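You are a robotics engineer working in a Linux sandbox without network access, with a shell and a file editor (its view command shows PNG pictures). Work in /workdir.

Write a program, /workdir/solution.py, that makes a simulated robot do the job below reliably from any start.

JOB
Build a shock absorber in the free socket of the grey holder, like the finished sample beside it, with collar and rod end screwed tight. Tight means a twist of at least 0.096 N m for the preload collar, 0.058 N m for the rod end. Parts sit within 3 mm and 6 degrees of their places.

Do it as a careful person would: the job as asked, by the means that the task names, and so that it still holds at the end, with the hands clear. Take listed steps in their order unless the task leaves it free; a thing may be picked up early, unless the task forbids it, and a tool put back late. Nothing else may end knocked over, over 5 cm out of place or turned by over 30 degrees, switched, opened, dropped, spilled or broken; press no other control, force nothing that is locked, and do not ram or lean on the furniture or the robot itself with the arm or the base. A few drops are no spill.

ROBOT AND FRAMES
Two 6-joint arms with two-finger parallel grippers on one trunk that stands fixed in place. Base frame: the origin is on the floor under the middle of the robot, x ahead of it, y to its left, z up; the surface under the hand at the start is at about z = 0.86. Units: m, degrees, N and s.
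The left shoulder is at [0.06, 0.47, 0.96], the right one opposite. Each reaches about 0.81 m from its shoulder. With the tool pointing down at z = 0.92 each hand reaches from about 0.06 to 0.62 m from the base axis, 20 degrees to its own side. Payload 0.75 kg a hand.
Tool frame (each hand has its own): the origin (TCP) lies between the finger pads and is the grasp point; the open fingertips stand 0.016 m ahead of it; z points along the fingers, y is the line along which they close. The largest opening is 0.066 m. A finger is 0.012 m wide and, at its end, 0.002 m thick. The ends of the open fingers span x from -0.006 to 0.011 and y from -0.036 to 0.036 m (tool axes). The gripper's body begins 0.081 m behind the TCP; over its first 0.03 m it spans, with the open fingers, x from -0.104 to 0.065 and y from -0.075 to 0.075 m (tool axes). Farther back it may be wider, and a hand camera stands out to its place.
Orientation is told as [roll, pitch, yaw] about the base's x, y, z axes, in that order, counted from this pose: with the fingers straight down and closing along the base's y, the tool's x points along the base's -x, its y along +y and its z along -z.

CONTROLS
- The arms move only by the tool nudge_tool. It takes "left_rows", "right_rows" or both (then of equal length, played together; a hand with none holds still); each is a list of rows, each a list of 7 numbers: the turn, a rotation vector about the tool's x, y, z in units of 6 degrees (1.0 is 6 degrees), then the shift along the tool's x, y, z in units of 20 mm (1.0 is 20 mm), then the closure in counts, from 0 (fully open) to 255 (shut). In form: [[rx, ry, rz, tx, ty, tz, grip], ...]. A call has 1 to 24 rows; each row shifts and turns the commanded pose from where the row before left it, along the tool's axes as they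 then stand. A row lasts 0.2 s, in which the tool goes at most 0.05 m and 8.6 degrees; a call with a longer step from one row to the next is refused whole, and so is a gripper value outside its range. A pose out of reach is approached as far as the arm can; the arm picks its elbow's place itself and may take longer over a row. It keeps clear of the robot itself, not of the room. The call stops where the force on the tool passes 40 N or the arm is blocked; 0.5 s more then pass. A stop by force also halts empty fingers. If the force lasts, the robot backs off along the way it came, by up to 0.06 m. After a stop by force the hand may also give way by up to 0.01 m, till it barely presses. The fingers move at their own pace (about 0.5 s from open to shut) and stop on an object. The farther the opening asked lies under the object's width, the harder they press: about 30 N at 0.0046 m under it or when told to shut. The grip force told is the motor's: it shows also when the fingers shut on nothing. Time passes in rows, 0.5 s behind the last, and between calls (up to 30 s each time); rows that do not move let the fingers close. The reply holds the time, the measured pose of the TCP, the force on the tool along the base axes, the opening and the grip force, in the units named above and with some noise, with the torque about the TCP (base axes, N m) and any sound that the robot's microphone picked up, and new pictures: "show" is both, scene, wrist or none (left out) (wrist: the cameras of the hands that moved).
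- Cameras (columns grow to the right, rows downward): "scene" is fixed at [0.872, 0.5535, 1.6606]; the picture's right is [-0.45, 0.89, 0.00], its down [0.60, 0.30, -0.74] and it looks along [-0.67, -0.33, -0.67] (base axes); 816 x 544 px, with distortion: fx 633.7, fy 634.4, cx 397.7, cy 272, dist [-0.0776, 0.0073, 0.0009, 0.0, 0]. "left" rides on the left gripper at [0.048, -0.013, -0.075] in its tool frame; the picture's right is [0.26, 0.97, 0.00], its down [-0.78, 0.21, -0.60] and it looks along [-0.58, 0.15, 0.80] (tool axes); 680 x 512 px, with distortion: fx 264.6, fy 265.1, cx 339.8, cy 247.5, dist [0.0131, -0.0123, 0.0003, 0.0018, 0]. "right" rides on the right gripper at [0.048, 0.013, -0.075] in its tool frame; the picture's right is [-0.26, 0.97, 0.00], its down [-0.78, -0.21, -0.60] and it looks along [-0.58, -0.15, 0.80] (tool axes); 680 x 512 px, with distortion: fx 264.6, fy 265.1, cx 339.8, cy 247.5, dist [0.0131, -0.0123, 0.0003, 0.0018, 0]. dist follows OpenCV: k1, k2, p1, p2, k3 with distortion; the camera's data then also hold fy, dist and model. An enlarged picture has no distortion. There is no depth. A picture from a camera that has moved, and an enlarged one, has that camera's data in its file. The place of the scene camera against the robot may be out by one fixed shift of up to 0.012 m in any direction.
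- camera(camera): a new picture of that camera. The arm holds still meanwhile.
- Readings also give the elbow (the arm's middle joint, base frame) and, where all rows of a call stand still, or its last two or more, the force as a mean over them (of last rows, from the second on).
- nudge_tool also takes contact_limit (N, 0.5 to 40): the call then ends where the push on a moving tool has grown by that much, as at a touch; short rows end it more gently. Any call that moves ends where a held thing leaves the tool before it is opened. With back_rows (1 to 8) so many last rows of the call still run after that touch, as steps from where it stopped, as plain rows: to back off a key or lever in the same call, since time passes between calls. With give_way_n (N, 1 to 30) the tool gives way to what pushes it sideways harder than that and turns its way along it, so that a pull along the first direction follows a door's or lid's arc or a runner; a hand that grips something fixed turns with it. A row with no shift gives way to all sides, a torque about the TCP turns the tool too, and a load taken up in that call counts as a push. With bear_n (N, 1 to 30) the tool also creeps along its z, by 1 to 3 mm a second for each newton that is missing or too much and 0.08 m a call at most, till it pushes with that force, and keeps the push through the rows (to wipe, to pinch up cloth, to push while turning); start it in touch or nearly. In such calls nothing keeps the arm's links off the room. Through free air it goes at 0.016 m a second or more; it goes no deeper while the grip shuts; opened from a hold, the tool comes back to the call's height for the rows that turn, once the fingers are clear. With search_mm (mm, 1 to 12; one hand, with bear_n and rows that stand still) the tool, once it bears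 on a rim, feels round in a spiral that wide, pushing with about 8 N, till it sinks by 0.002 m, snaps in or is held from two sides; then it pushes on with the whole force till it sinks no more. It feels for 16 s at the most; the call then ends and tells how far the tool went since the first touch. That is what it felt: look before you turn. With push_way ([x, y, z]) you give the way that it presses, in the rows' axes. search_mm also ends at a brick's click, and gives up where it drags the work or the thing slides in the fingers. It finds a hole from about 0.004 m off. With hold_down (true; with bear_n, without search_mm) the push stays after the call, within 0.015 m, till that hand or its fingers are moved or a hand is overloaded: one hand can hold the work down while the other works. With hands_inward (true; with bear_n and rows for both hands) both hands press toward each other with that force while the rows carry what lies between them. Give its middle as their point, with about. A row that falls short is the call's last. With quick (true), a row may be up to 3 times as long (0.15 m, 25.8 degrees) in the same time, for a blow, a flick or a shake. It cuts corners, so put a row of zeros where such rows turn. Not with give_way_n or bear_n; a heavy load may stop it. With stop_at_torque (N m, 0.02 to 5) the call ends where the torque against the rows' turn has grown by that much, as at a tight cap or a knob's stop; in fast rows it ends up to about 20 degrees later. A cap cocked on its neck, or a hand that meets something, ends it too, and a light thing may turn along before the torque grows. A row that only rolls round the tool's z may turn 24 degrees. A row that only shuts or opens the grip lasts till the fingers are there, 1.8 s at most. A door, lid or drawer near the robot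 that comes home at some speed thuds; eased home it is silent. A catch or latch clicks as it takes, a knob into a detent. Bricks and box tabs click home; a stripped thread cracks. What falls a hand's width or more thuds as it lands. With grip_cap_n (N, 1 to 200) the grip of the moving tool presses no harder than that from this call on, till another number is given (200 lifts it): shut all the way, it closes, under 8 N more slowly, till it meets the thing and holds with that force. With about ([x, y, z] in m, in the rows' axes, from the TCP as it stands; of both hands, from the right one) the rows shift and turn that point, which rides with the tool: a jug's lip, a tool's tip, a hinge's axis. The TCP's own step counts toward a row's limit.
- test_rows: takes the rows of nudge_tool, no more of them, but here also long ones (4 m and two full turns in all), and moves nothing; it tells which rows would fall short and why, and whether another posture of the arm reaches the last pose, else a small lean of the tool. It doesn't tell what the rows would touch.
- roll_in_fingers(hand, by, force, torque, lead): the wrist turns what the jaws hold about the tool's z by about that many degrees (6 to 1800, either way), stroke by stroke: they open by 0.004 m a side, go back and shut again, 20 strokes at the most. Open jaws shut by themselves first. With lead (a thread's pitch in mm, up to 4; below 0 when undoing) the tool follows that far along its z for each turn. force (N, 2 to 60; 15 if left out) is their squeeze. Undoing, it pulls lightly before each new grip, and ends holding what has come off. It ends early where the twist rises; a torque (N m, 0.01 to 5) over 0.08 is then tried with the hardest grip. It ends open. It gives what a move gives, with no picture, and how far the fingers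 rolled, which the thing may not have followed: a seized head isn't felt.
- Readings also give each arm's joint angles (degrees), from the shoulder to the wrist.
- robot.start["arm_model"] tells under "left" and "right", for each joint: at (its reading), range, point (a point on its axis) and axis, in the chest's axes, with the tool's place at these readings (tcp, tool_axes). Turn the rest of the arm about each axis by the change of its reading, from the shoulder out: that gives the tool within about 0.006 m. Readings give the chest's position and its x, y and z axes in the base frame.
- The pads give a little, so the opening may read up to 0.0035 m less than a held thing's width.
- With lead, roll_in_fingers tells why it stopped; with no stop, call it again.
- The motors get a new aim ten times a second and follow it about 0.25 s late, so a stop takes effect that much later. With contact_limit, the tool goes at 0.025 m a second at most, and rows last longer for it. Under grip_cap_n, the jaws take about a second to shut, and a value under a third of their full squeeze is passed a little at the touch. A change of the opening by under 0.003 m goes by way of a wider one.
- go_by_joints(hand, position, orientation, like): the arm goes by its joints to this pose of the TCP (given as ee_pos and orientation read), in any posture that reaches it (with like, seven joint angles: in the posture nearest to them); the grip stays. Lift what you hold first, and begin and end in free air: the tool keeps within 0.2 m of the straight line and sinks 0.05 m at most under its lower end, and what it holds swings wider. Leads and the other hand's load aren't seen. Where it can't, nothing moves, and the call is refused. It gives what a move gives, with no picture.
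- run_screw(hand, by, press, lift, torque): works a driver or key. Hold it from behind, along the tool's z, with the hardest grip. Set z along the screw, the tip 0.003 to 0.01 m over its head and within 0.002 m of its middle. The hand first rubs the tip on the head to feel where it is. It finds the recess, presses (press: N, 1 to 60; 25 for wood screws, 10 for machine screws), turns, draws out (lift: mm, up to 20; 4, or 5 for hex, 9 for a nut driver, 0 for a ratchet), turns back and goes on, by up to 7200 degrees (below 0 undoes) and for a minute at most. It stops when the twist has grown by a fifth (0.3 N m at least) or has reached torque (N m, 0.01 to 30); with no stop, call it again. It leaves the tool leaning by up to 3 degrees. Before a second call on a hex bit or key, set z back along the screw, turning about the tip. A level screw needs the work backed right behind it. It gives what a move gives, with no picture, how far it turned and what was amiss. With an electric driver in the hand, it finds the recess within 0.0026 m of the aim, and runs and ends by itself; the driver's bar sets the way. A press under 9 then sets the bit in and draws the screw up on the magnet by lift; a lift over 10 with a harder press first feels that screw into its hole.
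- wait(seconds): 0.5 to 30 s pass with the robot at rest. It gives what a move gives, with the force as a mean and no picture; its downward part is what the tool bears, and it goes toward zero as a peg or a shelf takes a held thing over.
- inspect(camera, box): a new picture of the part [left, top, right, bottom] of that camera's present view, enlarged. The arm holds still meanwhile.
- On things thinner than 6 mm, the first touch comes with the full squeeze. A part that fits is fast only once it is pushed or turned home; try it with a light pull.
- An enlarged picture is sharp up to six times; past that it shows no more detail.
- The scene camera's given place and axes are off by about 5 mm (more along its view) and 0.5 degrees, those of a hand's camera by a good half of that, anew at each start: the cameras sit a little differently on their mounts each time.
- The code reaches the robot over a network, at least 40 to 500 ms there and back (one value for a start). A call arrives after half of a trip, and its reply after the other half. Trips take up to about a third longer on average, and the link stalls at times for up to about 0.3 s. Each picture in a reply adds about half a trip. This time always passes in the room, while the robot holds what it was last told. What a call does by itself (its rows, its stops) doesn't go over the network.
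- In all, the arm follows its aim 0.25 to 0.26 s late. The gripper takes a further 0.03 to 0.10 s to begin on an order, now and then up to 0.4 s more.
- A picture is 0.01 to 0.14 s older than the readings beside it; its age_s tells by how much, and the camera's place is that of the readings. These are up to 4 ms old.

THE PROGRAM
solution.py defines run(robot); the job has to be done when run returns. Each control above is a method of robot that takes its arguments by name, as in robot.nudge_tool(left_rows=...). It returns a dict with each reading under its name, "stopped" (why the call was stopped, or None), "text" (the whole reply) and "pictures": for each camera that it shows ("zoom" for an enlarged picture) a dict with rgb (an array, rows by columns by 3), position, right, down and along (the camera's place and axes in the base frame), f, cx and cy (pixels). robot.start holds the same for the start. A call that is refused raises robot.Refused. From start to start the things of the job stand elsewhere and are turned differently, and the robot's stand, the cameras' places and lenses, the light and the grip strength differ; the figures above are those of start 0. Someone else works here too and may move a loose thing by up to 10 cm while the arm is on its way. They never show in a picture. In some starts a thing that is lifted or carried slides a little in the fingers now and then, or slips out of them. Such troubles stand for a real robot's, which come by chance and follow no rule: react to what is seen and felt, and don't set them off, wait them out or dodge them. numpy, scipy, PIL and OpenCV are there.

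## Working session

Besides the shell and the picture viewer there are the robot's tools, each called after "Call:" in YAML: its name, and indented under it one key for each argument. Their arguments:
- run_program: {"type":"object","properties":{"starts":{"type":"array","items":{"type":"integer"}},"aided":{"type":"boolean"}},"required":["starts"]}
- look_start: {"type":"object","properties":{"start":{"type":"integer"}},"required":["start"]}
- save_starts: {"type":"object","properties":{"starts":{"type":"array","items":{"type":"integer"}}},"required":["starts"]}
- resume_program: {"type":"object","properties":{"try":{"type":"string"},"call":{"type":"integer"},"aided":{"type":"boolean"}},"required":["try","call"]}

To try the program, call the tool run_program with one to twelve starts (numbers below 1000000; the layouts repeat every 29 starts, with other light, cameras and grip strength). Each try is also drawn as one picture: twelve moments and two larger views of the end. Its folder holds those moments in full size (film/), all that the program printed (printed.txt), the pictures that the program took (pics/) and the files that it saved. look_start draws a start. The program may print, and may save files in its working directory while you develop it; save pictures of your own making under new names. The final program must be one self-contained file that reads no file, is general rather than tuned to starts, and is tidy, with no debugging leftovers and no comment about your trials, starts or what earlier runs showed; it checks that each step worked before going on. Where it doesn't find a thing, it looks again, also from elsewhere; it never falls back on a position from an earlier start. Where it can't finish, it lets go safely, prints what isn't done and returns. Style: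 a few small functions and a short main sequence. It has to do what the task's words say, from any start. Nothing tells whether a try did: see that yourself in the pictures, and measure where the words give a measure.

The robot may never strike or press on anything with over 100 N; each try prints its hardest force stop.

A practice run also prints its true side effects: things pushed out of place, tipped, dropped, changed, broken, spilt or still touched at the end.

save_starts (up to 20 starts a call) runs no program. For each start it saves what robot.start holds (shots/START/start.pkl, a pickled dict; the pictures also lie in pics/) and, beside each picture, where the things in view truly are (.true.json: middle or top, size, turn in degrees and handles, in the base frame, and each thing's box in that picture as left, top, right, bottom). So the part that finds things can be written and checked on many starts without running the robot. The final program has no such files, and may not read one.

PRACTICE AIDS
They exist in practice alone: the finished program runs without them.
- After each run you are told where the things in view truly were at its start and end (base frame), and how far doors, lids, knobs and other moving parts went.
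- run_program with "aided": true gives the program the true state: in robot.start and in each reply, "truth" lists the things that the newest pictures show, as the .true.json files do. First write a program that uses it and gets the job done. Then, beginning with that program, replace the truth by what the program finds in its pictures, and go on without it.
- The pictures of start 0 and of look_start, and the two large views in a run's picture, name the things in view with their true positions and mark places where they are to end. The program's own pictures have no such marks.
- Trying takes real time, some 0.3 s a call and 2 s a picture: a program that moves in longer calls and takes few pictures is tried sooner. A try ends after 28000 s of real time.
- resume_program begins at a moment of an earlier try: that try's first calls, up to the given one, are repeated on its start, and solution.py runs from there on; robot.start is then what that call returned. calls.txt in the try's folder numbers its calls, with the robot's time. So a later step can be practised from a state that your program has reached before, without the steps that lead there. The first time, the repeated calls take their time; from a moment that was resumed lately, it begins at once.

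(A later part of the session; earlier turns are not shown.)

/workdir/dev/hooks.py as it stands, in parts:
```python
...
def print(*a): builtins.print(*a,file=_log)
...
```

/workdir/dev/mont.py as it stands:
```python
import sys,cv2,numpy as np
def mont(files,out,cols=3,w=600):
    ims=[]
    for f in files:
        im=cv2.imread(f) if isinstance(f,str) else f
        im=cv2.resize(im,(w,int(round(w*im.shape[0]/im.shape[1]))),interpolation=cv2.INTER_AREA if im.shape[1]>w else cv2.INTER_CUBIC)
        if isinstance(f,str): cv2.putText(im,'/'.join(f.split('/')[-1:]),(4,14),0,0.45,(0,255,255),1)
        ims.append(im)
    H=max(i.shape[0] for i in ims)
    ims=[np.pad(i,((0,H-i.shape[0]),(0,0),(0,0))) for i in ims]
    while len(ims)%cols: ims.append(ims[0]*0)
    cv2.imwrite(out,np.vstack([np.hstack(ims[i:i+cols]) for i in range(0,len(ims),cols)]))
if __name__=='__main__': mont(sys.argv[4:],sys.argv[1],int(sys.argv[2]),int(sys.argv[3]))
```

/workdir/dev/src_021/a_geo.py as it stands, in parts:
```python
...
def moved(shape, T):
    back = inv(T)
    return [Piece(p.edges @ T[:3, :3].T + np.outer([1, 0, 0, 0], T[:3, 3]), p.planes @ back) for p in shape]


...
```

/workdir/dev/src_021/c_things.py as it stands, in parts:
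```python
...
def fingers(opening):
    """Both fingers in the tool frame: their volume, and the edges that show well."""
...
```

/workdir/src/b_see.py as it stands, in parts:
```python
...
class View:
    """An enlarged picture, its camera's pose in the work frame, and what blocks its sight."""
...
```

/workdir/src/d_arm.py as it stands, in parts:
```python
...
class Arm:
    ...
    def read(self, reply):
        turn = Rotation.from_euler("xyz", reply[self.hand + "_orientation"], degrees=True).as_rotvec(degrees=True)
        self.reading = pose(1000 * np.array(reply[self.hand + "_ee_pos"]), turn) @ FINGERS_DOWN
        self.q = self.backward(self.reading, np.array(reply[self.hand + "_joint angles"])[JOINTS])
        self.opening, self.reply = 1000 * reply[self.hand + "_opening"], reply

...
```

Call:
run_program:
  starts: [60,62,63,68,69,70,74,75,78,80,82,85]
  aided: true

```text
start 60: the program ran to its end; ended at 19 s after 16 calls; force stops 0; side effects: none; picture: runs/023_start60/film.png
truly, at the start (base frame, m): shock body middle [0.425, 0.158, 0.925], turned -90.0 degrees; bump stop middle [0.41, 0.092, 0.866], turned 112.0 degrees; shock spring middle [0.481, -0.128, 0.892], turned 171.0 degrees; spring cup middle [0.373, 0.238, 0.867], turned -94.0 degrees; preload collar middle [0.366, -0.058, 0.865], turned 80.0 degrees; rod end middle [0.504, -0.08, 0.873], turned 16.0 degrees; finished shock absorber middle [0.475, -0.002, 0.936], turned -90.0 degrees; oil bottle cap middle [0.585, -0.082, 0.954], turned -112.0 degrees; felt dauber middle [0.552, -0.203, 0.895], turned -90.0 degrees; oil bottle cap middle [0.568, -0.018, 0.954], turned -65.0 degrees; pinion gear middle [0.547, 0.039, 0.865], turned -40.0 degrees; shock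 oil bottle middle [0.585, -0.082, 0.909], turned -112.0 degrees; pinion gear middle [0.563, 0.078, 0.865], turned -90.0 degrees; shock oil bottle middle [0.568, -0.018, 0.909], turned -65.0 degrees; tin of tyre dressing middle [0.57, -0.25, 0.864], turned -90.0 degrees; shock stand middle [0.58, 0.21, 0.877], turned -90.0 degrees
truly, at the end (base frame, m): shock body middle [0.425, 0.158, 0.925], turned -90.0 degrees; bump stop middle [0.41, 0.092, 0.866], turned 112.0 degrees; shock spring middle [0.481, -0.128, 0.892], turned 171.0 degrees; spring cup middle [0.373, 0.238, 0.867], turned -94.0 degrees; preload collar middle [0.366, -0.058, 0.865], turned 80.0 degrees; rod end middle [0.504, -0.08, 0.873], turned 16.0 degrees; body clip middle [0.355, 0.6, 0.947], turned -43.0 degrees; right rear wheel middle [0.455, 0.549, 0.91], turned to -0.0 degrees (shut 0.0, open 360.0); left rear wheel middle [0.345, 0.651, 0.91], turned to -0.0 degrees (shut 0.0, open 360.0); run-in motor switch middle [0.54, 0.468, 0.935], slid to 0.0 (shut 0.0, open 0.008); spur gear middle [0.461, 0.612, 0.925], turned to -0.0 degrees (shut 0.0, open 360.0); speed dial middle [0.56, 0.449, 0.938], turned to 0.0 degrees (shut 0.0, open 180.0); run-in motor middle [0.527, 0.486, 0.897], turned -43.0 degrees; battery lead middle [0.544, 0.604, 0.918]; car battery middle [0.483, 0.672, 0.902], turned -43.0 degrees; battery lead middle [0.553, 0.615, 0.916]
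truly, parts that move: right rear wheel turns from 0 (shut) to 360 (open) degrees: -0 at the start, -0 to -0 on the way, -0 at the end; left rear wheel turns from 0 (shut) to 360 (open) degrees: -0 at the start, -0 to -0 on the way, -0 at the end; run-in motor switch slides from 0 (shut) to 8 (open) mm: 0 at the start, 0 to 0 on the way, 0 at the end; spur gear turns from 0 (shut) to 360 (open) degrees: -0 at the start, -0 to -0 on the way, -0 at the end; speed dial turns from 0 (shut) to 180 (open) degrees: 0 at the start, 0 to 0 on the way, 0 at the end

start 62: the program ran to its end; ended at 21 s after 16 calls; force stops 0; side effects: none; picture: runs/023_start62/film.png
truly, at the start (base frame, m): shock body middle [0.425, 0.108, 0.925], turned -90.0 degrees; bump stop middle [0.362, 0.131, 0.866], turned 22.0 degrees; shock spring middle [0.391, -0.009, 0.892], turned -102.0 degrees; spring cup middle [0.424, -0.233, 0.867], turned -93.0 degrees; preload collar middle [0.433, -0.126, 0.865], turned 115.0 degrees; rod end middle [0.466, -0.248, 0.873], turned -176.0 degrees; finished shock absorber middle [0.475, -0.052, 0.936], turned -90.0 degrees; oil bottle cap middle [0.568, -0.068, 0.954], turned -65.0 degrees; pinion gear middle [0.547, -0.011, 0.865], turned -40.0 degrees; pinion gear middle [0.563, 0.028, 0.865], turned -90.0 degrees; shock stand middle [0.58, 0.16, 0.877], turned -90.0 degrees; shock oil bottle middle [0.568, -0.068, 0.909], turned -65.0 degrees; shock absorber middle [0.568, 0.263, 0.867], turned 0.0 degrees; pinion gear middle [0.586, -0.022, 0.865], turned 10.0 degrees; oil bottle cap middle [0.585, -0.132, 0.954], turned -112.0 degrees; spare battery middle [0.645, 0.1, 0.872], turned -97.0 degrees
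truly, at the end (base frame, m): shock body middle [0.425, 0.108, 0.925], turned -90.0 degrees; bump stop middle [0.362, 0.131, 0.866], turned 22.0 degrees; shock spring middle [0.391, -0.009, 0.892], turned -102.0 degrees; spring cup middle [0.424, -0.233, 0.867], turned -93.0 degrees; preload collar middle [0.433, -0.126, 0.865], turned 115.0 degrees; rod end middle [0.466, -0.248, 0.873], turned -176.0 degrees; body clip middle [0.358, 0.554, 0.964], turned -43.0 degrees; body clip middle [0.355, 0.55, 0.947], turned -43.0 degrees; left rear wheel middle [0.345, 0.601, 0.91], turned to -0.0 degrees (shut 0.0, open 360.0); run-in motor middle [0.527, 0.436, 0.897], turned -43.0 degrees; battery lead middle [0.544, 0.554, 0.918]; car battery middle [0.483, 0.622, 0.902], turned -43.0 degrees; battery lead middle [0.553, 0.565, 0.916]; battery connector middle [0.596, 0.553, 0.924], turned -74.0 degrees; felt dauber middle [0.552, -0.253, 0.895], turned -90.0 degrees; tin of tyre dressing middle [0.57, -0.3, 0.864], turned -90.0 degrees
truly, parts that move: left rear wheel turns from 0 (shut) to 360 (open) degrees: -0 at the start, -0 to -0 on the way, -0 at the end; run-in motor switch slides from 0 (shut) to 8 (open) mm: 0 at the start, 0 to 0 on the way, 0 at the end; right rear wheel turns from 0 (shut) to 360 (open) degrees: -0 at the start, -0 to -0 on the way, -0 at the end; motor spindle turns from 0 (shut) to 360 (open) degrees: 0.1 at the start, 0.1 to 0.1 on the way, 0.1 at the end

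start 63: the program ran to its end; ended at 20 s after 16 calls; force stops 0; side effects: none; picture: runs/023_start63/film.png
truly, at the start (base frame, m): shock body middle [0.375, 0.108, 0.925], turned -90.0 degrees; bump stop middle [0.424, 0.252, 0.866], turned 79.0 degrees; shock spring middle [0.441, 0.108, 0.892], turned 96.0 degrees; spring cup middle [0.298, 0.171, 0.867], turned 9.0 degrees; preload collar middle [0.329, 0.0, 0.865], turned 16.0 degrees; rod end middle [0.46, -0.177, 0.873], turned -145.0 degrees; finished shock absorber middle [0.425, -0.052, 0.936], turned -90.0 degrees; oil bottle cap middle [0.518, -0.068, 0.954], turned -65.0 degrees; oil bottle cap middle [0.535, -0.132, 0.954], turned -112.0 degrees; shock oil bottle middle [0.518, -0.068, 0.909], turned -65.0 degrees; shock oil bottle middle [0.535, -0.132, 0.909], turned -112.0 degrees; pinion gear middle [0.497, -0.011, 0.865], turned -40.0 degrees; shock absorber middle [0.518, 0.263, 0.867], turned 0.0 degrees; speed dial middle [0.51, 0.399, 0.938], turned to 0.0 degrees (shut 0.0, open 180.0); run-in motor switch middle [0.49, 0.418, 0.935], slid to 0.0 (shut 0.0, open 0.008); shock stand middle [0.53, 0.16, 0.877], turned -90.0 degrees
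truly, at the end (base frame, m): shock body middle [0.375, 0.108, 0.925], turned -90.0 degrees; bump stop middle [0.424, 0.252, 0.866], turned 79.0 degrees; shock spring middle [0.441, 0.108, 0.892], turned 96.0 degrees; spring cup middle [0.298, 0.171, 0.867], turned 9.0 degrees; preload collar middle [0.329, 0.0, 0.865], turned 16.0 degrees; rod end middle [0.46, -0.177, 0.873], turned -145.0 degrees; body clip middle [0.308, 0.554, 0.964], turned -43.0 degrees; body clip middle [0.363, 0.507, 0.958], turned -43.0 degrees; body clip middle [0.358, 0.505, 0.946], turned -43.0 degrees; body clip middle [0.305, 0.55, 0.947], turned -43.0 degrees; right rear wheel middle [0.405, 0.499, 0.91], turned to -0.0 degrees (shut 0.0, open 360.0); motor spindle middle [0.42, 0.486, 0.91], turned to 0.1 degrees (shut 0.0, open 360.0); left rear wheel middle [0.295, 0.601, 0.91], turned to -0.0 degrees (shut 0.0, open 360.0); spur gear middle [0.411, 0.562, 0.925], turned to -0.0 degrees (shut 0.0, open 360.0); run-in motor switch middle [0.49, 0.418, 0.935], slid to 0.0 (shut 0.0, open 0.008); speed dial middle [0.51, 0.399, 0.938], turned to 0.0 degrees (shut 0.0, open 180.0)
truly, parts that move: speed dial turns from 0 (shut) to 180 (open) degrees: 0 at the start, 0 to 0 on the way, 0 at the end; run-in motor switch slides from 0 (shut) to 8 (open) mm: 0 at the start, 0 to 0 on the way, 0 at the end; right rear wheel turns from 0 (shut) to 360 (open) degrees: -0 at the start, -0 to -0 on the way, -0 at the end; motor spindle turns from 0 (shut) to 360 (open) degrees: 0.1 at the start, 0.1 to 0.1 on the way, 0.1 at the end; left rear wheel turns from 0 (shut) to 360 (open) degrees: -0 at the start, -0 to -0 on the way, -0 at the end; spur gear turns from 0 (shut) to 360 (open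) degrees: -0 at the start, -0 to -0 on the way, -0 at the end

start 68: the program ran to its end; ended at 21 s after 16 calls; force stops 0; side effects: none; picture: runs/023_start68/film.png
truly, at the start (base frame, m): shock body middle [0.425, 0.008, 0.925], turned -90.0 degrees; bump stop middle [0.398, -0.043, 0.866], turned 148.0 degrees; shock spring middle [0.484, -0.325, 0.892], turned -117.0 degrees; spring cup middle [0.366, 0.104, 0.867], turned 155.0 degrees; preload collar middle [0.382, -0.106, 0.865], turned 26.0 degrees; rod end middle [0.474, -0.252, 0.873], turned 45.0 degrees; finished shock absorber middle [0.475, -0.152, 0.936], turned -90.0 degrees; oil bottle cap middle [0.585, -0.232, 0.954], turned -112.0 degrees; oil bottle cap middle [0.568, -0.168, 0.954], turned -65.0 degrees; felt dauber middle [0.552, -0.353, 0.895], turned -90.0 degrees; shock oil bottle middle [0.585, -0.232, 0.909], turned -112.0 degrees; shock oil bottle middle [0.568, -0.168, 0.909], turned -65.0 degrees; tin of tyre dressing middle [0.57, -0.4, 0.864], turned -90.0 degrees; block of solder cups middle [0.618, -0.292, 0.872], turned -76.0 degrees; pinion gear middle [0.547, -0.111, 0.865], turned -40.0 degrees; pinion gear middle [0.586, -0.122, 0.865], turned 10.0 degrees
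truly, at the end (base frame, m): shock body middle [0.425, 0.008, 0.925], turned -90.0 degrees; bump stop middle [0.398, -0.043, 0.866], turned 148.0 degrees; shock spring middle [0.484, -0.325, 0.892], turned -117.0 degrees; spring cup middle [0.366, 0.104, 0.867], turned 155.0 degrees; preload collar middle [0.382, -0.106, 0.865], turned 26.0 degrees; rod end middle [0.474, -0.252, 0.873], turned 45.0 degrees; body clip middle [0.358, 0.454, 0.964], turned -43.0 degrees; body clip middle [0.355, 0.45, 0.947], turned -43.0 degrees; left rear wheel middle [0.345, 0.501, 0.91], turned to -0.0 degrees (shut 0.0, open 360.0); right rear wheel middle [0.455, 0.399, 0.91], turned to -0.0 degrees (shut 0.0, open 360.0); car battery middle [0.483, 0.522, 0.902], turned -43.0 degrees; battery lead middle [0.544, 0.454, 0.918]; battery lead middle [0.553, 0.465, 0.916]; run-in motor middle [0.527, 0.336, 0.897], turned -43.0 degrees; model car middle [0.5, 0.563, 0.95], turned -43.0 degrees; felt dauber middle [0.552, -0.353, 0.895], turned -90.0 degrees
truly, parts that move: left rear wheel turns from 0 (shut) to 360 (open) degrees: -0 at the start, -0 to -0 on the way, -0 at the end; right rear wheel turns from 0 (shut) to 360 (open) degrees: -0 at the start, -0 to -0 on the way, -0 at the end; motor spindle turns from 0 (shut) to 360 (open) degrees: 0.1 at the start, 0.1 to 0.1 on the way, 0.1 at the end; run-in motor switch slides from 0 (shut) to 8 (open) mm: 0 at the start, 0 to 0 on the way, 0 at the end; speed dial turns from 0 (shut) to 180 (open) degrees: 0 at the start, 0 to 0 on the way, 0 at the end

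start 69: the program ran to its end; ended at 24 s after 16 calls; force stops 0; side effects: none; picture: runs/023_start69/film.png
truly, at the start (base frame, m): shock body middle [0.425, 0.058, 0.925], turned -90.0 degrees; bump stop middle [0.388, 0.005, 0.866], turned 59.0 degrees; shock spring middle [0.405, -0.062, 0.892], turned -91.0 degrees; spring cup middle [0.488, 0.093, 0.867], turned -112.0 degrees; preload collar middle [0.304, -0.134, 0.865], turned -9.0 degrees; rod end middle [0.364, -0.031, 0.873], turned 175.0 degrees; body clip middle [0.358, 0.504, 0.964], turned -43.0 degrees; body clip middle [0.355, 0.5, 0.947], turned -43.0 degrees; left rear wheel middle [0.345, 0.551, 0.91], turned to -0.0 degrees (shut 0.0, open 360.0); body clip middle [0.412, 0.457, 0.958], turned -43.0 degrees; body clip middle [0.408, 0.455, 0.946], turned -43.0 degrees; finished shock absorber middle [0.475, -0.102, 0.936], turned -90.0 degrees; car power switch middle [0.459, 0.644, 0.897], slid to 0.0 (shut 0.0, open 0.006); spur gear middle [0.461, 0.512, 0.925], turned to -0.0 degrees (shut 0.0, open 360.0); car lead middle [0.5, 0.652, 0.937]; car lead middle [0.51, 0.653, 0.936]
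truly, at the end (base frame, m): shock body middle [0.425, 0.058, 0.925], turned -90.0 degrees; bump stop middle [0.388, 0.005, 0.866], turned 59.0 degrees; shock spring middle [0.405, -0.062, 0.892], turned -91.0 degrees; spring cup middle [0.488, 0.093, 0.867], turned -112.0 degrees; preload collar middle [0.304, -0.134, 0.865], turned -9.0 degrees; rod end middle [0.364, -0.031, 0.873], turned 175.0 degrees; body clip middle [0.358, 0.504, 0.964], turned -43.0 degrees; body clip middle [0.355, 0.5, 0.947], turned -43.0 degrees; body clip middle [0.412, 0.457, 0.958], turned -43.0 degrees; body clip middle [0.408, 0.455, 0.946], turned -43.0 degrees; left rear wheel middle [0.345, 0.551, 0.91], turned to -0.0 degrees (shut 0.0, open 360.0); right rear wheel middle [0.455, 0.45, 0.91], turned to -0.0 degrees (shut 0.0, open 360.0); spur gear middle [0.461, 0.512, 0.925], turned to -0.0 degrees (shut 0.0, open 360.0); motor spindle middle [0.47, 0.436, 0.91], turned to 0.1 degrees (shut 0.0, open 360.0); run-in motor switch middle [0.54, 0.368, 0.935], slid to 0.0 (shut 0.0, open 0.008); car battery middle [0.483, 0.572, 0.902], turned -43.0 degrees
truly, parts that move: left rear wheel turns from 0 (shut) to 360 (open) degrees: -0 at the start, -0 to -0 on the way, -0 at the end; car power switch slides from 0 (shut) to 6 (open) mm: 0 at the start, 0 to 0 on the way, 0 at the end; spur gear turns from 0 (shut) to 360 (open) degrees: -0 at the start, -0 to -0 on the way, -0 at the end; right rear wheel turns from 0 (shut) to 360 (open) degrees: -0 at the start, -0 to -0 on the way, -0 at the end; motor spindle turns from 0 (shut) to 360 (open) degrees: 0.1 at the start, 0.1 to 0.1 on the way, 0.1 at the end; run-in motor switch slides from 0 (shut) to 8 (open) mm: 0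 at the start, 0 to 0 on the way, 0 at the end; speed dial turns from 0 (shut) to 180 (open) degrees: 0 at the start, 0 to 0 on the way, 0 at the end

start 70: the program ran to its end; ended at 19 s after 16 calls; force stops 0; side effects: none; picture: runs/023_start70/film.png
truly, at the start (base frame, m): shock body middle [0.375, 0.158, 0.925], turned -90.0 degrees; bump stop middle [0.331, -0.129, 0.866], turned 18.0 degrees; shock spring middle [0.291, 0.166, 0.892], turned 146.0 degrees; spring cup middle [0.342, 0.277, 0.867], turned -74.0 degrees; preload collar middle [0.447, -0.088, 0.865], turned -52.0 degrees; rod end middle [0.312, -0.022, 0.873], turned 105.0 degrees; finished shock absorber middle [0.425, -0.002, 0.936], turned -90.0 degrees; shock stand middle [0.53, 0.21, 0.877], turned -90.0 degrees; shock absorber middle [0.518, 0.313, 0.867], turned 0.0 degrees; oil bottle cap middle [0.518, -0.018, 0.954], turned -65.0 degrees; oil bottle cap middle [0.535, -0.082, 0.954], turned -112.0 degrees; speed dial middle [0.51, 0.449, 0.938], turned to 0.0 degrees (shut 0.0, open 180.0); run-in motor switch middle [0.49, 0.468, 0.935], slid to 0.0 (shut 0.0, open 0.008); shock absorber middle [0.557, 0.313, 0.867], turned 12.0 degrees; shock oil bottle middle [0.518, -0.018, 0.909], turned -65.0 degrees; pinion gear middle [0.513, 0.078, 0.865], turned -90.0 degrees
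truly, at the end (base frame, m): shock body middle [0.375, 0.158, 0.925], turned -90.0 degrees; bump stop middle [0.331, -0.129, 0.866], turned 18.0 degrees; shock spring middle [0.291, 0.166, 0.892], turned 146.0 degrees; spring cup middle [0.342, 0.277, 0.867], turned -74.0 degrees; preload collar middle [0.447, -0.088, 0.865], turned -52.0 degrees; rod end middle [0.312, -0.022, 0.873], turned 105.0 degrees; body clip middle [0.363, 0.557, 0.958], turned -43.0 degrees; body clip middle [0.358, 0.555, 0.946], turned -43.0 degrees; body clip middle [0.308, 0.604, 0.964], turned -43.0 degrees; body clip middle [0.305, 0.6, 0.947], turned -43.0 degrees; right rear wheel middle [0.405, 0.549, 0.91], turned to -0.0 degrees (shut 0.0, open 360.0); motor spindle middle [0.42, 0.536, 0.91], turned to 0.1 degrees (shut 0.0, open 360.0); run-in motor switch middle [0.49, 0.468, 0.935], slid to 0.0 (shut 0.0, open 0.008); left rear wheel middle [0.295, 0.651, 0.91], turned to -0.0 degrees (shut 0.0, open 360.0); spur gear middle [0.411, 0.612, 0.925], turned to -0.0 degrees (shut 0.0, open 360.0); speed dial middle [0.51, 0.449, 0.938], turned to 0.0 degrees (shut 0.0, open 180.0)
truly, parts that move: speed dial turns from 0 (shut) to 180 (open) degrees: 0 at the start, 0 to 0 on the way, 0 at the end; run-in motor switch slides from 0 (shut) to 8 (open) mm: 0 at the start, 0 to 0 on the way, 0 at the end; right rear wheel turns from 0 (shut) to 360 (open) degrees: -0 at the start, -0 to -0 on the way, -0 at the end; motor spindle turns from 0 (shut) to 360 (open) degrees: 0.1 at the start, 0.1 to 0.1 on the way, 0.1 at the end; spur gear turns from 0 (shut) to 360 (open) degrees: -0 at the start, -0 to -0 on the way, -0 at the end; left rear wheel turns from 0 (shut) to 360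 (open) degrees: -0 at the start, -0 to -0 on the way, -0 at the end

start 74: the program ran to its end; ended at 17 s after 16 calls; force stops 0; side effects: none; picture: runs/023_start74/film.png
truly, at the start (base frame, m): shock body middle [0.375, -0.042, 0.925], turned -90.0 degrees; bump stop middle [0.263, -0.218, 0.866], turned -81.0 degrees; shock spring middle [0.34, -0.13, 0.892], turned -96.0 degrees; spring cup middle [0.291, -0.004, 0.867], turned -41.0 degrees; preload collar middle [0.304, -0.273, 0.865], turned 70.0 degrees; rod end middle [0.289, -0.373, 0.873], turned 145.0 degrees; finished shock absorber middle [0.425, -0.202, 0.936], turned -90.0 degrees; oil bottle cap middle [0.535, -0.282, 0.954], turned -112.0 degrees; oil bottle cap middle [0.518, -0.218, 0.954], turned -65.0 degrees; shock oil bottle middle [0.535, -0.282, 0.909], turned -112.0 degrees; shock oil bottle middle [0.518, -0.218, 0.909], turned -65.0 degrees; felt dauber middle [0.502, -0.403, 0.895], turned -90.0 degrees; block of solder cups middle [0.568, -0.342, 0.872], turned -76.0 degrees; pinion gear middle [0.497, -0.161, 0.865], turned -40.0 degrees; tin of tyre dressing middle [0.52, -0.45, 0.864], turned -90.0 degrees; pinion gear middle [0.536, -0.172, 0.865], turned 10.0 degrees
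truly, at the end (base frame, m): shock body middle [0.375, -0.042, 0.925], turned -90.0 degrees; bump stop middle [0.263, -0.218, 0.866], turned -81.0 degrees; shock spring middle [0.34, -0.13, 0.892], turned -96.0 degrees; spring cup middle [0.291, -0.004, 0.867], turned -41.0 degrees; preload collar middle [0.304, -0.273, 0.865], turned 70.0 degrees; rod end middle [0.289, -0.373, 0.873], turned 145.0 degrees; body clip middle [0.308, 0.404, 0.964], turned -43.0 degrees; body clip middle [0.305, 0.4, 0.947], turned -43.0 degrees; body clip middle [0.362, 0.357, 0.958], turned -43.0 degrees; body clip middle [0.358, 0.355, 0.946], turned -43.0 degrees; left rear wheel middle [0.295, 0.451, 0.91], turned to -0.0 degrees (shut 0.0, open 360.0); spur gear middle [0.411, 0.412, 0.925], turned to -0.0 degrees (shut 0.0, open 360.0); right rear wheel middle [0.405, 0.349, 0.91], turned to -0.0 degrees (shut 0.0, open 360.0); motor spindle middle [0.42, 0.336, 0.91], turned to 0.1 degrees (shut 0.0, open 360.0); car battery middle [0.433, 0.472, 0.902], turned -43.0 degrees; car lead middle [0.45, 0.552, 0.937]
truly, parts that move: left rear wheel turns from 0 (shut) to 360 (open) degrees: -0 at the start, -0 to -0 on the way, -0 at the end; spur gear turns from 0 (shut) to 360 (open) degrees: -0 at the start, -0 to -0 on the way, -0 at the end; right rear wheel turns from 0 (shut) to 360 (open) degrees: -0 at the start, -0 to -0 on the way, -0 at the end; motor spindle turns from 0 (shut) to 360 (open) degrees: 0.1 at the start, 0.1 to 0.1 on the way, 0.1 at the end; run-in motor switch slides from 0 (shut) to 8 (open) mm: 0 at the start, 0 to 0 on the way, 0 at the end; speed dial turns from 0 (shut) to 180 (open) degrees: 0 at the start, 0 to 0 on the way, 0 at the end

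start 75: the program ran to its end; ended at 16 s after 16 calls; force stops 0; side effects: none; picture: runs/023_start75/film.png
truly, at the start (base frame, m): shock body middle [0.475, 0.008, 0.925], turned -90.0 degrees; bump stop middle [0.526, -0.225, 0.866], turned 16.0 degrees; shock spring middle [0.405, -0.058, 0.892], turned 107.0 degrees; spring cup middle [0.416, -0.309, 0.867], turned -143.0 degrees; preload collar middle [0.376, -0.174, 0.865], turned 20.0 degrees; rod end middle [0.478, -0.231, 0.873], turned 7.0 degrees; finished shock absorber middle [0.525, -0.152, 0.936], turned -90.0 degrees; oil bottle cap middle [0.618, -0.168, 0.954], turned -65.0 degrees; oil bottle cap middle [0.635, -0.232, 0.954], turned -112.0 degrees; shock stand middle [0.63, 0.06, 0.877], turned -90.0 degrees; pinion gear middle [0.597, -0.111, 0.865], turned -40.0 degrees; pinion gear middle [0.613, -0.072, 0.865], turned -90.0 degrees; shock oil bottle middle [0.618, -0.168, 0.909], turned -65.0 degrees; shock absorber middle [0.618, 0.163, 0.867], turned 0.0 degrees; shock oil bottle middle [0.635, -0.232, 0.909], turned -112.0 degrees; body clip middle [0.458, 0.405, 0.946], turned -43.0 degrees
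truly, at the end (base frame, m): shock body middle [0.475, 0.008, 0.925], turned -90.0 degrees; bump stop middle [0.526, -0.225, 0.866], turned 16.0 degrees; shock spring middle [0.405, -0.058, 0.892], turned 107.0 degrees; spring cup middle [0.416, -0.309, 0.867], turned -143.0 degrees; preload collar middle [0.376, -0.174, 0.865], turned 20.0 degrees; rod end middle [0.478, -0.231, 0.873], turned 7.0 degrees; body clip middle [0.462, 0.407, 0.958], turned -43.0 degrees; left rear wheel middle [0.395, 0.501, 0.91], turned to -0.0 degrees (shut 0.0, open 360.0); body clip middle [0.458, 0.405, 0.946], turned -43.0 degrees; spur gear middle [0.511, 0.462, 0.925], turned to -0.0 degrees (shut 0.0, open 360.0); right rear wheel middle [0.505, 0.4, 0.91], turned to -0.0 degrees (shut 0.0, open 360.0); motor spindle middle [0.52, 0.386, 0.91], turned to 0.1 degrees (shut 0.0, open 360.0); car battery middle [0.533, 0.522, 0.902], turned -43.0 degrees; battery lead middle [0.594, 0.454, 0.918]; run-in motor middle [0.577, 0.336, 0.897], turned -43.0 degrees; battery lead middle [0.603, 0.466, 0.916]
truly, parts that move: left rear wheel turns from 0 (shut) to 360 (open) degrees: -0 at the start, -0 to -0 on the way, -0 at the end; spur gear turns from 0 (shut) to 360 (open) degrees: -0 at the start, -0 to -0 on the way, -0 at the end; right rear wheel turns from 0 (shut) to 360 (open) degrees: -0 at the start, -0 to -0 on the way, -0 at the end; motor spindle turns from 0 (shut) to 360 (open) degrees: 0.1 at the start, 0.1 to 0.1 on the way, 0.1 at the end; speed dial turns from 0 (shut) to 180 (open) degrees: 0 at the start, 0 to 0 on the way, 0 at the end; run-in motor switch slides from 0 (shut) to 8 (open) mm: 0 at the start, 0 to 0 on the way, 0 at the end

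start 78: the program ran to its end; ended at 22 s after 16 calls; force stops 0; side effects: none; picture: runs/023_start78/film.png
truly, at the start (base frame, m): shock body middle [0.425, 0.058, 0.925], turned -90.0 degrees; bump stop middle [0.512, -0.152, 0.866], turned 71.0 degrees; shock spring middle [0.431, 0.172, 0.892], turned 77.0 degrees; spring cup middle [0.411, -0.012, 0.867], turned 110.0 degrees; preload collar middle [0.36, -0.074, 0.865], turned 40.0 degrees; rod end middle [0.407, -0.092, 0.873], turned -135.0 degrees; finished shock absorber middle [0.475, -0.102, 0.936], turned -90.0 degrees; oil bottle cap middle [0.568, -0.118, 0.954], turned -65.0 degrees; oil bottle cap middle [0.585, -0.182, 0.954], turned -112.0 degrees; shock oil bottle middle [0.568, -0.118, 0.909], turned -65.0 degrees; pinion gear middle [0.547, -0.061, 0.865], turned -40.0 degrees; shock oil bottle middle [0.585, -0.182, 0.909], turned -112.0 degrees; pinion gear middle [0.563, -0.022, 0.865], turned -90.0 degrees; shock stand middle [0.58, 0.11, 0.877], turned -90.0 degrees; shock absorber middle [0.568, 0.213, 0.867], turned 0.0 degrees; pinion gear middle [0.586, -0.072, 0.865], turned 10.0 degrees
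truly, at the end (base frame, m): shock body middle [0.425, 0.058, 0.925], turned -90.0 degrees; bump stop middle [0.512, -0.152, 0.866], turned 71.0 degrees; shock spring middle [0.431, 0.172, 0.892], turned 77.0 degrees; spring cup middle [0.411, -0.012, 0.867], turned 110.0 degrees; preload collar middle [0.36, -0.074, 0.865], turned 40.0 degrees; rod end middle [0.407, -0.092, 0.873], turned -135.0 degrees; body clip middle [0.355, 0.5, 0.947], turned -43.0 degrees; body clip middle [0.412, 0.457, 0.958], turned -43.0 degrees; left rear wheel middle [0.345, 0.551, 0.91], turned to -0.0 degrees (shut 0.0, open 360.0); right rear wheel middle [0.455, 0.45, 0.91], turned to -0.0 degrees (shut 0.0, open 360.0); spur gear middle [0.461, 0.512, 0.925], turned to -0.0 degrees (shut 0.0, open 360.0); run-in motor switch middle [0.54, 0.368, 0.935], slid to 0.0 (shut 0.0, open 0.008); car battery middle [0.483, 0.572, 0.902], turned -43.0 degrees; run-in motor middle [0.527, 0.386, 0.897], turned -43.0 degrees; speed dial middle [0.56, 0.349, 0.938], turned to 0.0 degrees (shut 0.0, open 180.0); battery lead middle [0.544, 0.504, 0.918]
truly, parts that move: left rear wheel turns from 0 (shut) to 360 (open) degrees: -0 at the start, -0 to -0 on the way, -0 at the end; right rear wheel turns from 0 (shut) to 360 (open) degrees: -0 at the start, -0 to -0 on the way, -0 at the end; spur gear turns from 0 (shut) to 360 (open) degrees: -0 at the start, -0 to -0 on the way, -0 at the end; run-in motor switch slides from 0 (shut) to 8 (open) mm: 0 at the start, 0 to 0 on the way, 0 at the end; speed dial turns from 0 (shut) to 180 (open) degrees: 0 at the start, 0 to 0 on the way, 0 at the end; motor spindle turns from 0 (shut) to 360 (open) degrees: 0.1 at the start, 0.1 to 0.1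 on the way, 0.1 at the end

start 80: the program ran to its end; ended at 24 s after 16 calls; force stops 0; side effects: none; picture: runs/023_start80/film.png
truly, at the start (base frame, m): shock body middle [0.475, -0.042, 0.925], turned -90.0 degrees; bump stop middle [0.389, 0.083, 0.866], turned 141.0 degrees; shock spring middle [0.429, -0.118, 0.892], turned -42.0 degrees; spring cup middle [0.379, -0.14, 0.867], turned -179.0 degrees; preload collar middle [0.382, -0.056, 0.865], turned 155.0 degrees; rod end middle [0.471, -0.163, 0.873], turned -31.0 degrees; finished shock absorber middle [0.525, -0.202, 0.936], turned -90.0 degrees; body clip middle [0.458, 0.355, 0.946], turned -43.0 degrees; body clip middle [0.462, 0.357, 0.958], turned -43.0 degrees; oil bottle cap middle [0.618, -0.218, 0.954], turned -65.0 degrees; body clip middle [0.408, 0.404, 0.964], turned -43.0 degrees; body clip middle [0.405, 0.4, 0.947], turned -43.0 degrees; oil bottle cap middle [0.635, -0.282, 0.954], turned -112.0 degrees; shock oil bottle middle [0.618, -0.218, 0.909], turned -65.0 degrees; right rear wheel middle [0.505, 0.35, 0.91], turned to -0.0 degrees (shut 0.0, open 360.0); run-in motor switch middle [0.59, 0.268, 0.935], slid to 0.0 (shut 0.0, open 0.008)
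truly, at the end (base frame, m): shock body middle [0.475, -0.042, 0.925], turned -90.0 degrees; bump stop middle [0.389, 0.083, 0.866], turned 141.0 degrees; shock spring middle [0.429, -0.118, 0.892], turned -42.0 degrees; spring cup middle [0.379, -0.14, 0.867], turned -179.0 degrees; preload collar middle [0.382, -0.056, 0.865], turned 155.0 degrees; rod end middle [0.471, -0.163, 0.873], turned -31.0 degrees; body clip middle [0.408, 0.404, 0.964], turned -43.0 degrees; body clip middle [0.405, 0.4, 0.947], turned -43.0 degrees; left rear wheel middle [0.395, 0.451, 0.91], turned to -0.0 degrees (shut 0.0, open 360.0); body clip middle [0.462, 0.357, 0.958], turned -43.0 degrees; body clip middle [0.458, 0.355, 0.946], turned -43.0 degrees; spur gear middle [0.511, 0.412, 0.925], turned to -0.0 degrees (shut 0.0, open 360.0); right rear wheel middle [0.505, 0.35, 0.91], turned to -0.0 degrees (shut 0.0, open 360.0); motor spindle middle [0.52, 0.336, 0.91], turned to 0.1 degrees (shut 0.0, open 360.0); car battery middle [0.533, 0.472, 0.902], turned -43.0 degrees; car lead middle [0.55, 0.552, 0.937]
truly, parts that move: right rear wheel turns from 0 (shut) to 360 (open) degrees: -0 at the start, -0 to -0 on the way, -0 at the end; run-in motor switch slides from 0 (shut) to 8 (open) mm: 0 at the start, 0 to 0 on the way, 0 at the end; left rear wheel turns from 0 (shut) to 360 (open) degrees: -0 at the start, -0 to -0 on the way, -0 at the end; spur gear turns from 0 (shut) to 360 (open) degrees: -0 at the start, -0 to -0 on the way, -0 at the end; speed dial turns from 0 (shut) to 180 (open) degrees: 0 at the start, 0 to 0 on the way, 0 at the end; motor spindle turns from 0 (shut) to 360 (open) degrees: 0.1 at the start, 0.1 to 0.1 on the way, 0.1 at the end

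start 82: the program ran to its end; ended at 19 s after 16 calls; force stops 0; side effects: none; picture: runs/023_start82/film.png
truly, at the start (base frame, m): shock body middle [0.475, 0.108, 0.925], turned -90.0 degrees; bump stop middle [0.437, 0.251, 0.866], turned -149.0 degrees; shock spring middle [0.365, -0.077, 0.892], turned 27.0 degrees; spring cup middle [0.468, -0.101, 0.867], turned -67.0 degrees; preload collar middle [0.372, -0.178, 0.865], turned -142.0 degrees; rod end middle [0.442, -0.188, 0.873], turned 7.0 degrees; finished shock absorber middle [0.525, -0.052, 0.936], turned -90.0 degrees; oil bottle cap middle [0.618, -0.068, 0.954], turned -65.0 degrees; oil bottle cap middle [0.635, -0.132, 0.954], turned -112.0 degrees; felt dauber middle [0.602, -0.253, 0.895], turned -90.0 degrees; shock oil bottle middle [0.618, -0.068, 0.909], turned -65.0 degrees; shock oil bottle middle [0.635, -0.132, 0.909], turned -112.0 degrees; pinion gear middle [0.597, -0.011, 0.865], turned -40.0 degrees; tin of tyre dressing middle [0.62, -0.3, 0.864], turned -90.0 degrees; block of solder cups middle [0.668, -0.192, 0.872], turned -76.0 degrees; pinion gear middle [0.636, -0.022, 0.865], turned 10.0 degrees
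truly, at the end (base frame, m): shock body middle [0.475, 0.108, 0.925], turned -90.0 degrees; bump stop middle [0.437, 0.251, 0.866], turned -149.0 degrees; shock spring middle [0.365, -0.077, 0.892], turned 27.0 degrees; spring cup middle [0.468, -0.101, 0.867], turned -67.0 degrees; preload collar middle [0.372, -0.178, 0.865], turned -142.0 degrees; rod end middle [0.442, -0.188, 0.873], turned 7.0 degrees; left rear wheel middle [0.395, 0.601, 0.91], turned to -0.0 degrees (shut 0.0, open 360.0); right rear wheel middle [0.505, 0.5, 0.91], turned to -0.0 degrees (shut 0.0, open 360.0); motor spindle middle [0.52, 0.486, 0.91], turned to 0.1 degrees (shut 0.0, open 360.0); run-in motor middle [0.577, 0.436, 0.897], turned -43.0 degrees; speed dial middle [0.61, 0.399, 0.938], turned to 0.0 degrees (shut 0.0, open 180.0); car battery middle [0.533, 0.622, 0.902], turned -43.0 degrees; battery lead middle [0.594, 0.554, 0.918]
truly, parts that move: left rear wheel turns from 0 (shut) to 360 (open) degrees: -0 at the start, -0 to -0 on the way, -0 at the end; right rear wheel turns from 0 (shut) to 360 (open) degrees: -0 at the start, -0 to -0 on the way, -0 at the end; motor spindle turns from 0 (shut) to 360 (open) degrees: 0.1 at the start, 0.1 to 0.1 on the way, 0.1 at the end; speed dial turns from 0 (shut) to 180 (open) degrees: 0 at the start, 0 to 0 on the way, 0 at the end

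start 85: the program ran to its end; ended at 19 s after 16 calls; force stops 0; side effects: none; picture: runs/023_start85/film.png
truly, at the start (base frame, m): shock body middle [0.425, 0.108, 0.925], turned -90.0 degrees; bump stop middle [0.502, 0.108, 0.866], turned -103.0 degrees; shock spring middle [0.369, -0.065, 0.892], turned 129.0 degrees; spring cup middle [0.442, -0.149, 0.867], turned -72.0 degrees; preload collar middle [0.365, 0.083, 0.865], turned -106.0 degrees; rod end middle [0.347, -0.002, 0.873], turned 162.0 degrees; finished shock absorber middle [0.475, -0.052, 0.936], turned -90.0 degrees; oil bottle cap middle [0.568, -0.068, 0.954], turned -65.0 degrees; shock stand middle [0.58, 0.16, 0.877], turned -90.0 degrees; oil bottle cap middle [0.585, -0.132, 0.954], turned -112.0 degrees; shock oil bottle middle [0.568, -0.068, 0.909], turned -65.0 degrees; shock absorber middle [0.568, 0.263, 0.867], turned 0.0 degrees; pinion gear middle [0.547, -0.011, 0.865], turned -40.0 degrees; pinion gear middle [0.563, 0.028, 0.865], turned -90.0 degrees; shock oil bottle middle [0.585, -0.132, 0.909], turned -112.0 degrees; speed dial middle [0.56, 0.399, 0.938], turned to 0.0 degrees (shut 0.0, open 180.0)
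truly, at the end (base frame, m): shock body middle [0.425, 0.108, 0.925], turned -90.0 degrees; bump stop middle [0.502, 0.108, 0.866], turned -103.0 degrees; shock spring middle [0.369, -0.065, 0.892], turned 129.0 degrees; spring cup middle [0.442, -0.149, 0.867], turned -72.0 degrees; preload collar middle [0.365, 0.083, 0.865], turned -106.0 degrees; rod end middle [0.347, -0.002, 0.873], turned 162.0 degrees; body clip middle [0.358, 0.554, 0.964], turned -43.0 degrees; body clip middle [0.355, 0.55, 0.947], turned -43.0 degrees; left rear wheel middle [0.345, 0.601, 0.91], turned to -0.0 degrees (shut 0.0, open 360.0); speed dial middle [0.56, 0.399, 0.938], turned to 0.0 degrees (shut 0.0, open 180.0); run-in motor middle [0.527, 0.436, 0.897], turned -43.0 degrees; battery lead middle [0.544, 0.554, 0.918]; car battery middle [0.483, 0.622, 0.902], turned -43.0 degrees; battery lead middle [0.553, 0.566, 0.916]; car lead middle [0.5, 0.702, 0.937]; felt dauber middle [0.552, -0.253, 0.895], turned -90.0 degrees
truly, parts that move: speed dial turns from 0 (shut) to 180 (open) degrees: 0 at the start, 0 to 0 on the way, 0 at the end; left rear wheel turns from 0 (shut) to 360 (open) degrees: -0 at the start, -0 to -0 on the way, -0 at the end; right rear wheel turns from 0 (shut) to 360 (open) degrees: -0 at the start, -0 to -0 on the way, -0 at the end; run-in motor switch slides from 0 (shut) to 8 (open) mm: 0 at the start, 0 to 0 on the way, 0 at the end
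```

```bash
cd /workdir/dev && cat > s1.py <<'E'
exec(open('lib.py').read())
def load(k):
    d=pickle.load(open(f'/workdir/runs/023_start{k}/survey.pkl','rb'))
    for v in d['views']:
        v['rgb']=cv2.imdecode(v['png'],1); v['V']=View(v,v['camera'],moved(fingers(66),v['tool']))
    return d
KS=[60,62,63,68,69,70,74,75,78,80,82,85]
if __name__=='__main__':
    ims=[]
    for k,j in((60,0),(60,2),(74,1),(74,3),(80,4),(75,2)):
        v=load(k)['views'][j]; print(v['box'],v['rgb'].shape,v['f'],v['q']); ims.append(v['rgb'][::-1,::-1,::-1])
    h=max(i.shape[0] for i in ims); w=max(i.shape[1] for i in ims)
    ims=[cv2.copyMakeBorder(i,0,h-i.shape[0],0,w-i.shape[1],0) for i in ims]
    cv2.imwrite('/workdir/view/a.png',np.vstack([np.hstack(ims[i:i+2]) for i in(0,2,4)]))
E
python3 s1.py
```

```text
[0, 0, 544, 409] (513, 680, 3) 312.9 [ 65.69  -7.84  87.13 -14.97  89.27  49.37]
[26, 0, 680, 492] (513, 680, 3) 260.2 [ 65.73  -8.01  87.35 -15.    89.09  49.15]
[81, 0, 504, 319] (513, 680, 3) 417.9 [ 22.01 -15.13  93.54   9.02  90.62 -36.54]
[127, 0, 566, 331] (513, 680, 3) 405.4 [ 22.5  -15.28  93.62   8.57  90.73 -36.36]
[0, 0, 680, 512] (513, 680, 3) 243.9 [ 64.62  21.86  52.86 -10.57 100.92  61.85]
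[10, 0, 680, 503] (513, 680, 3) 251.3 [ 65.65  -7.9   87.21 -15.11  89.25  49.06]
```

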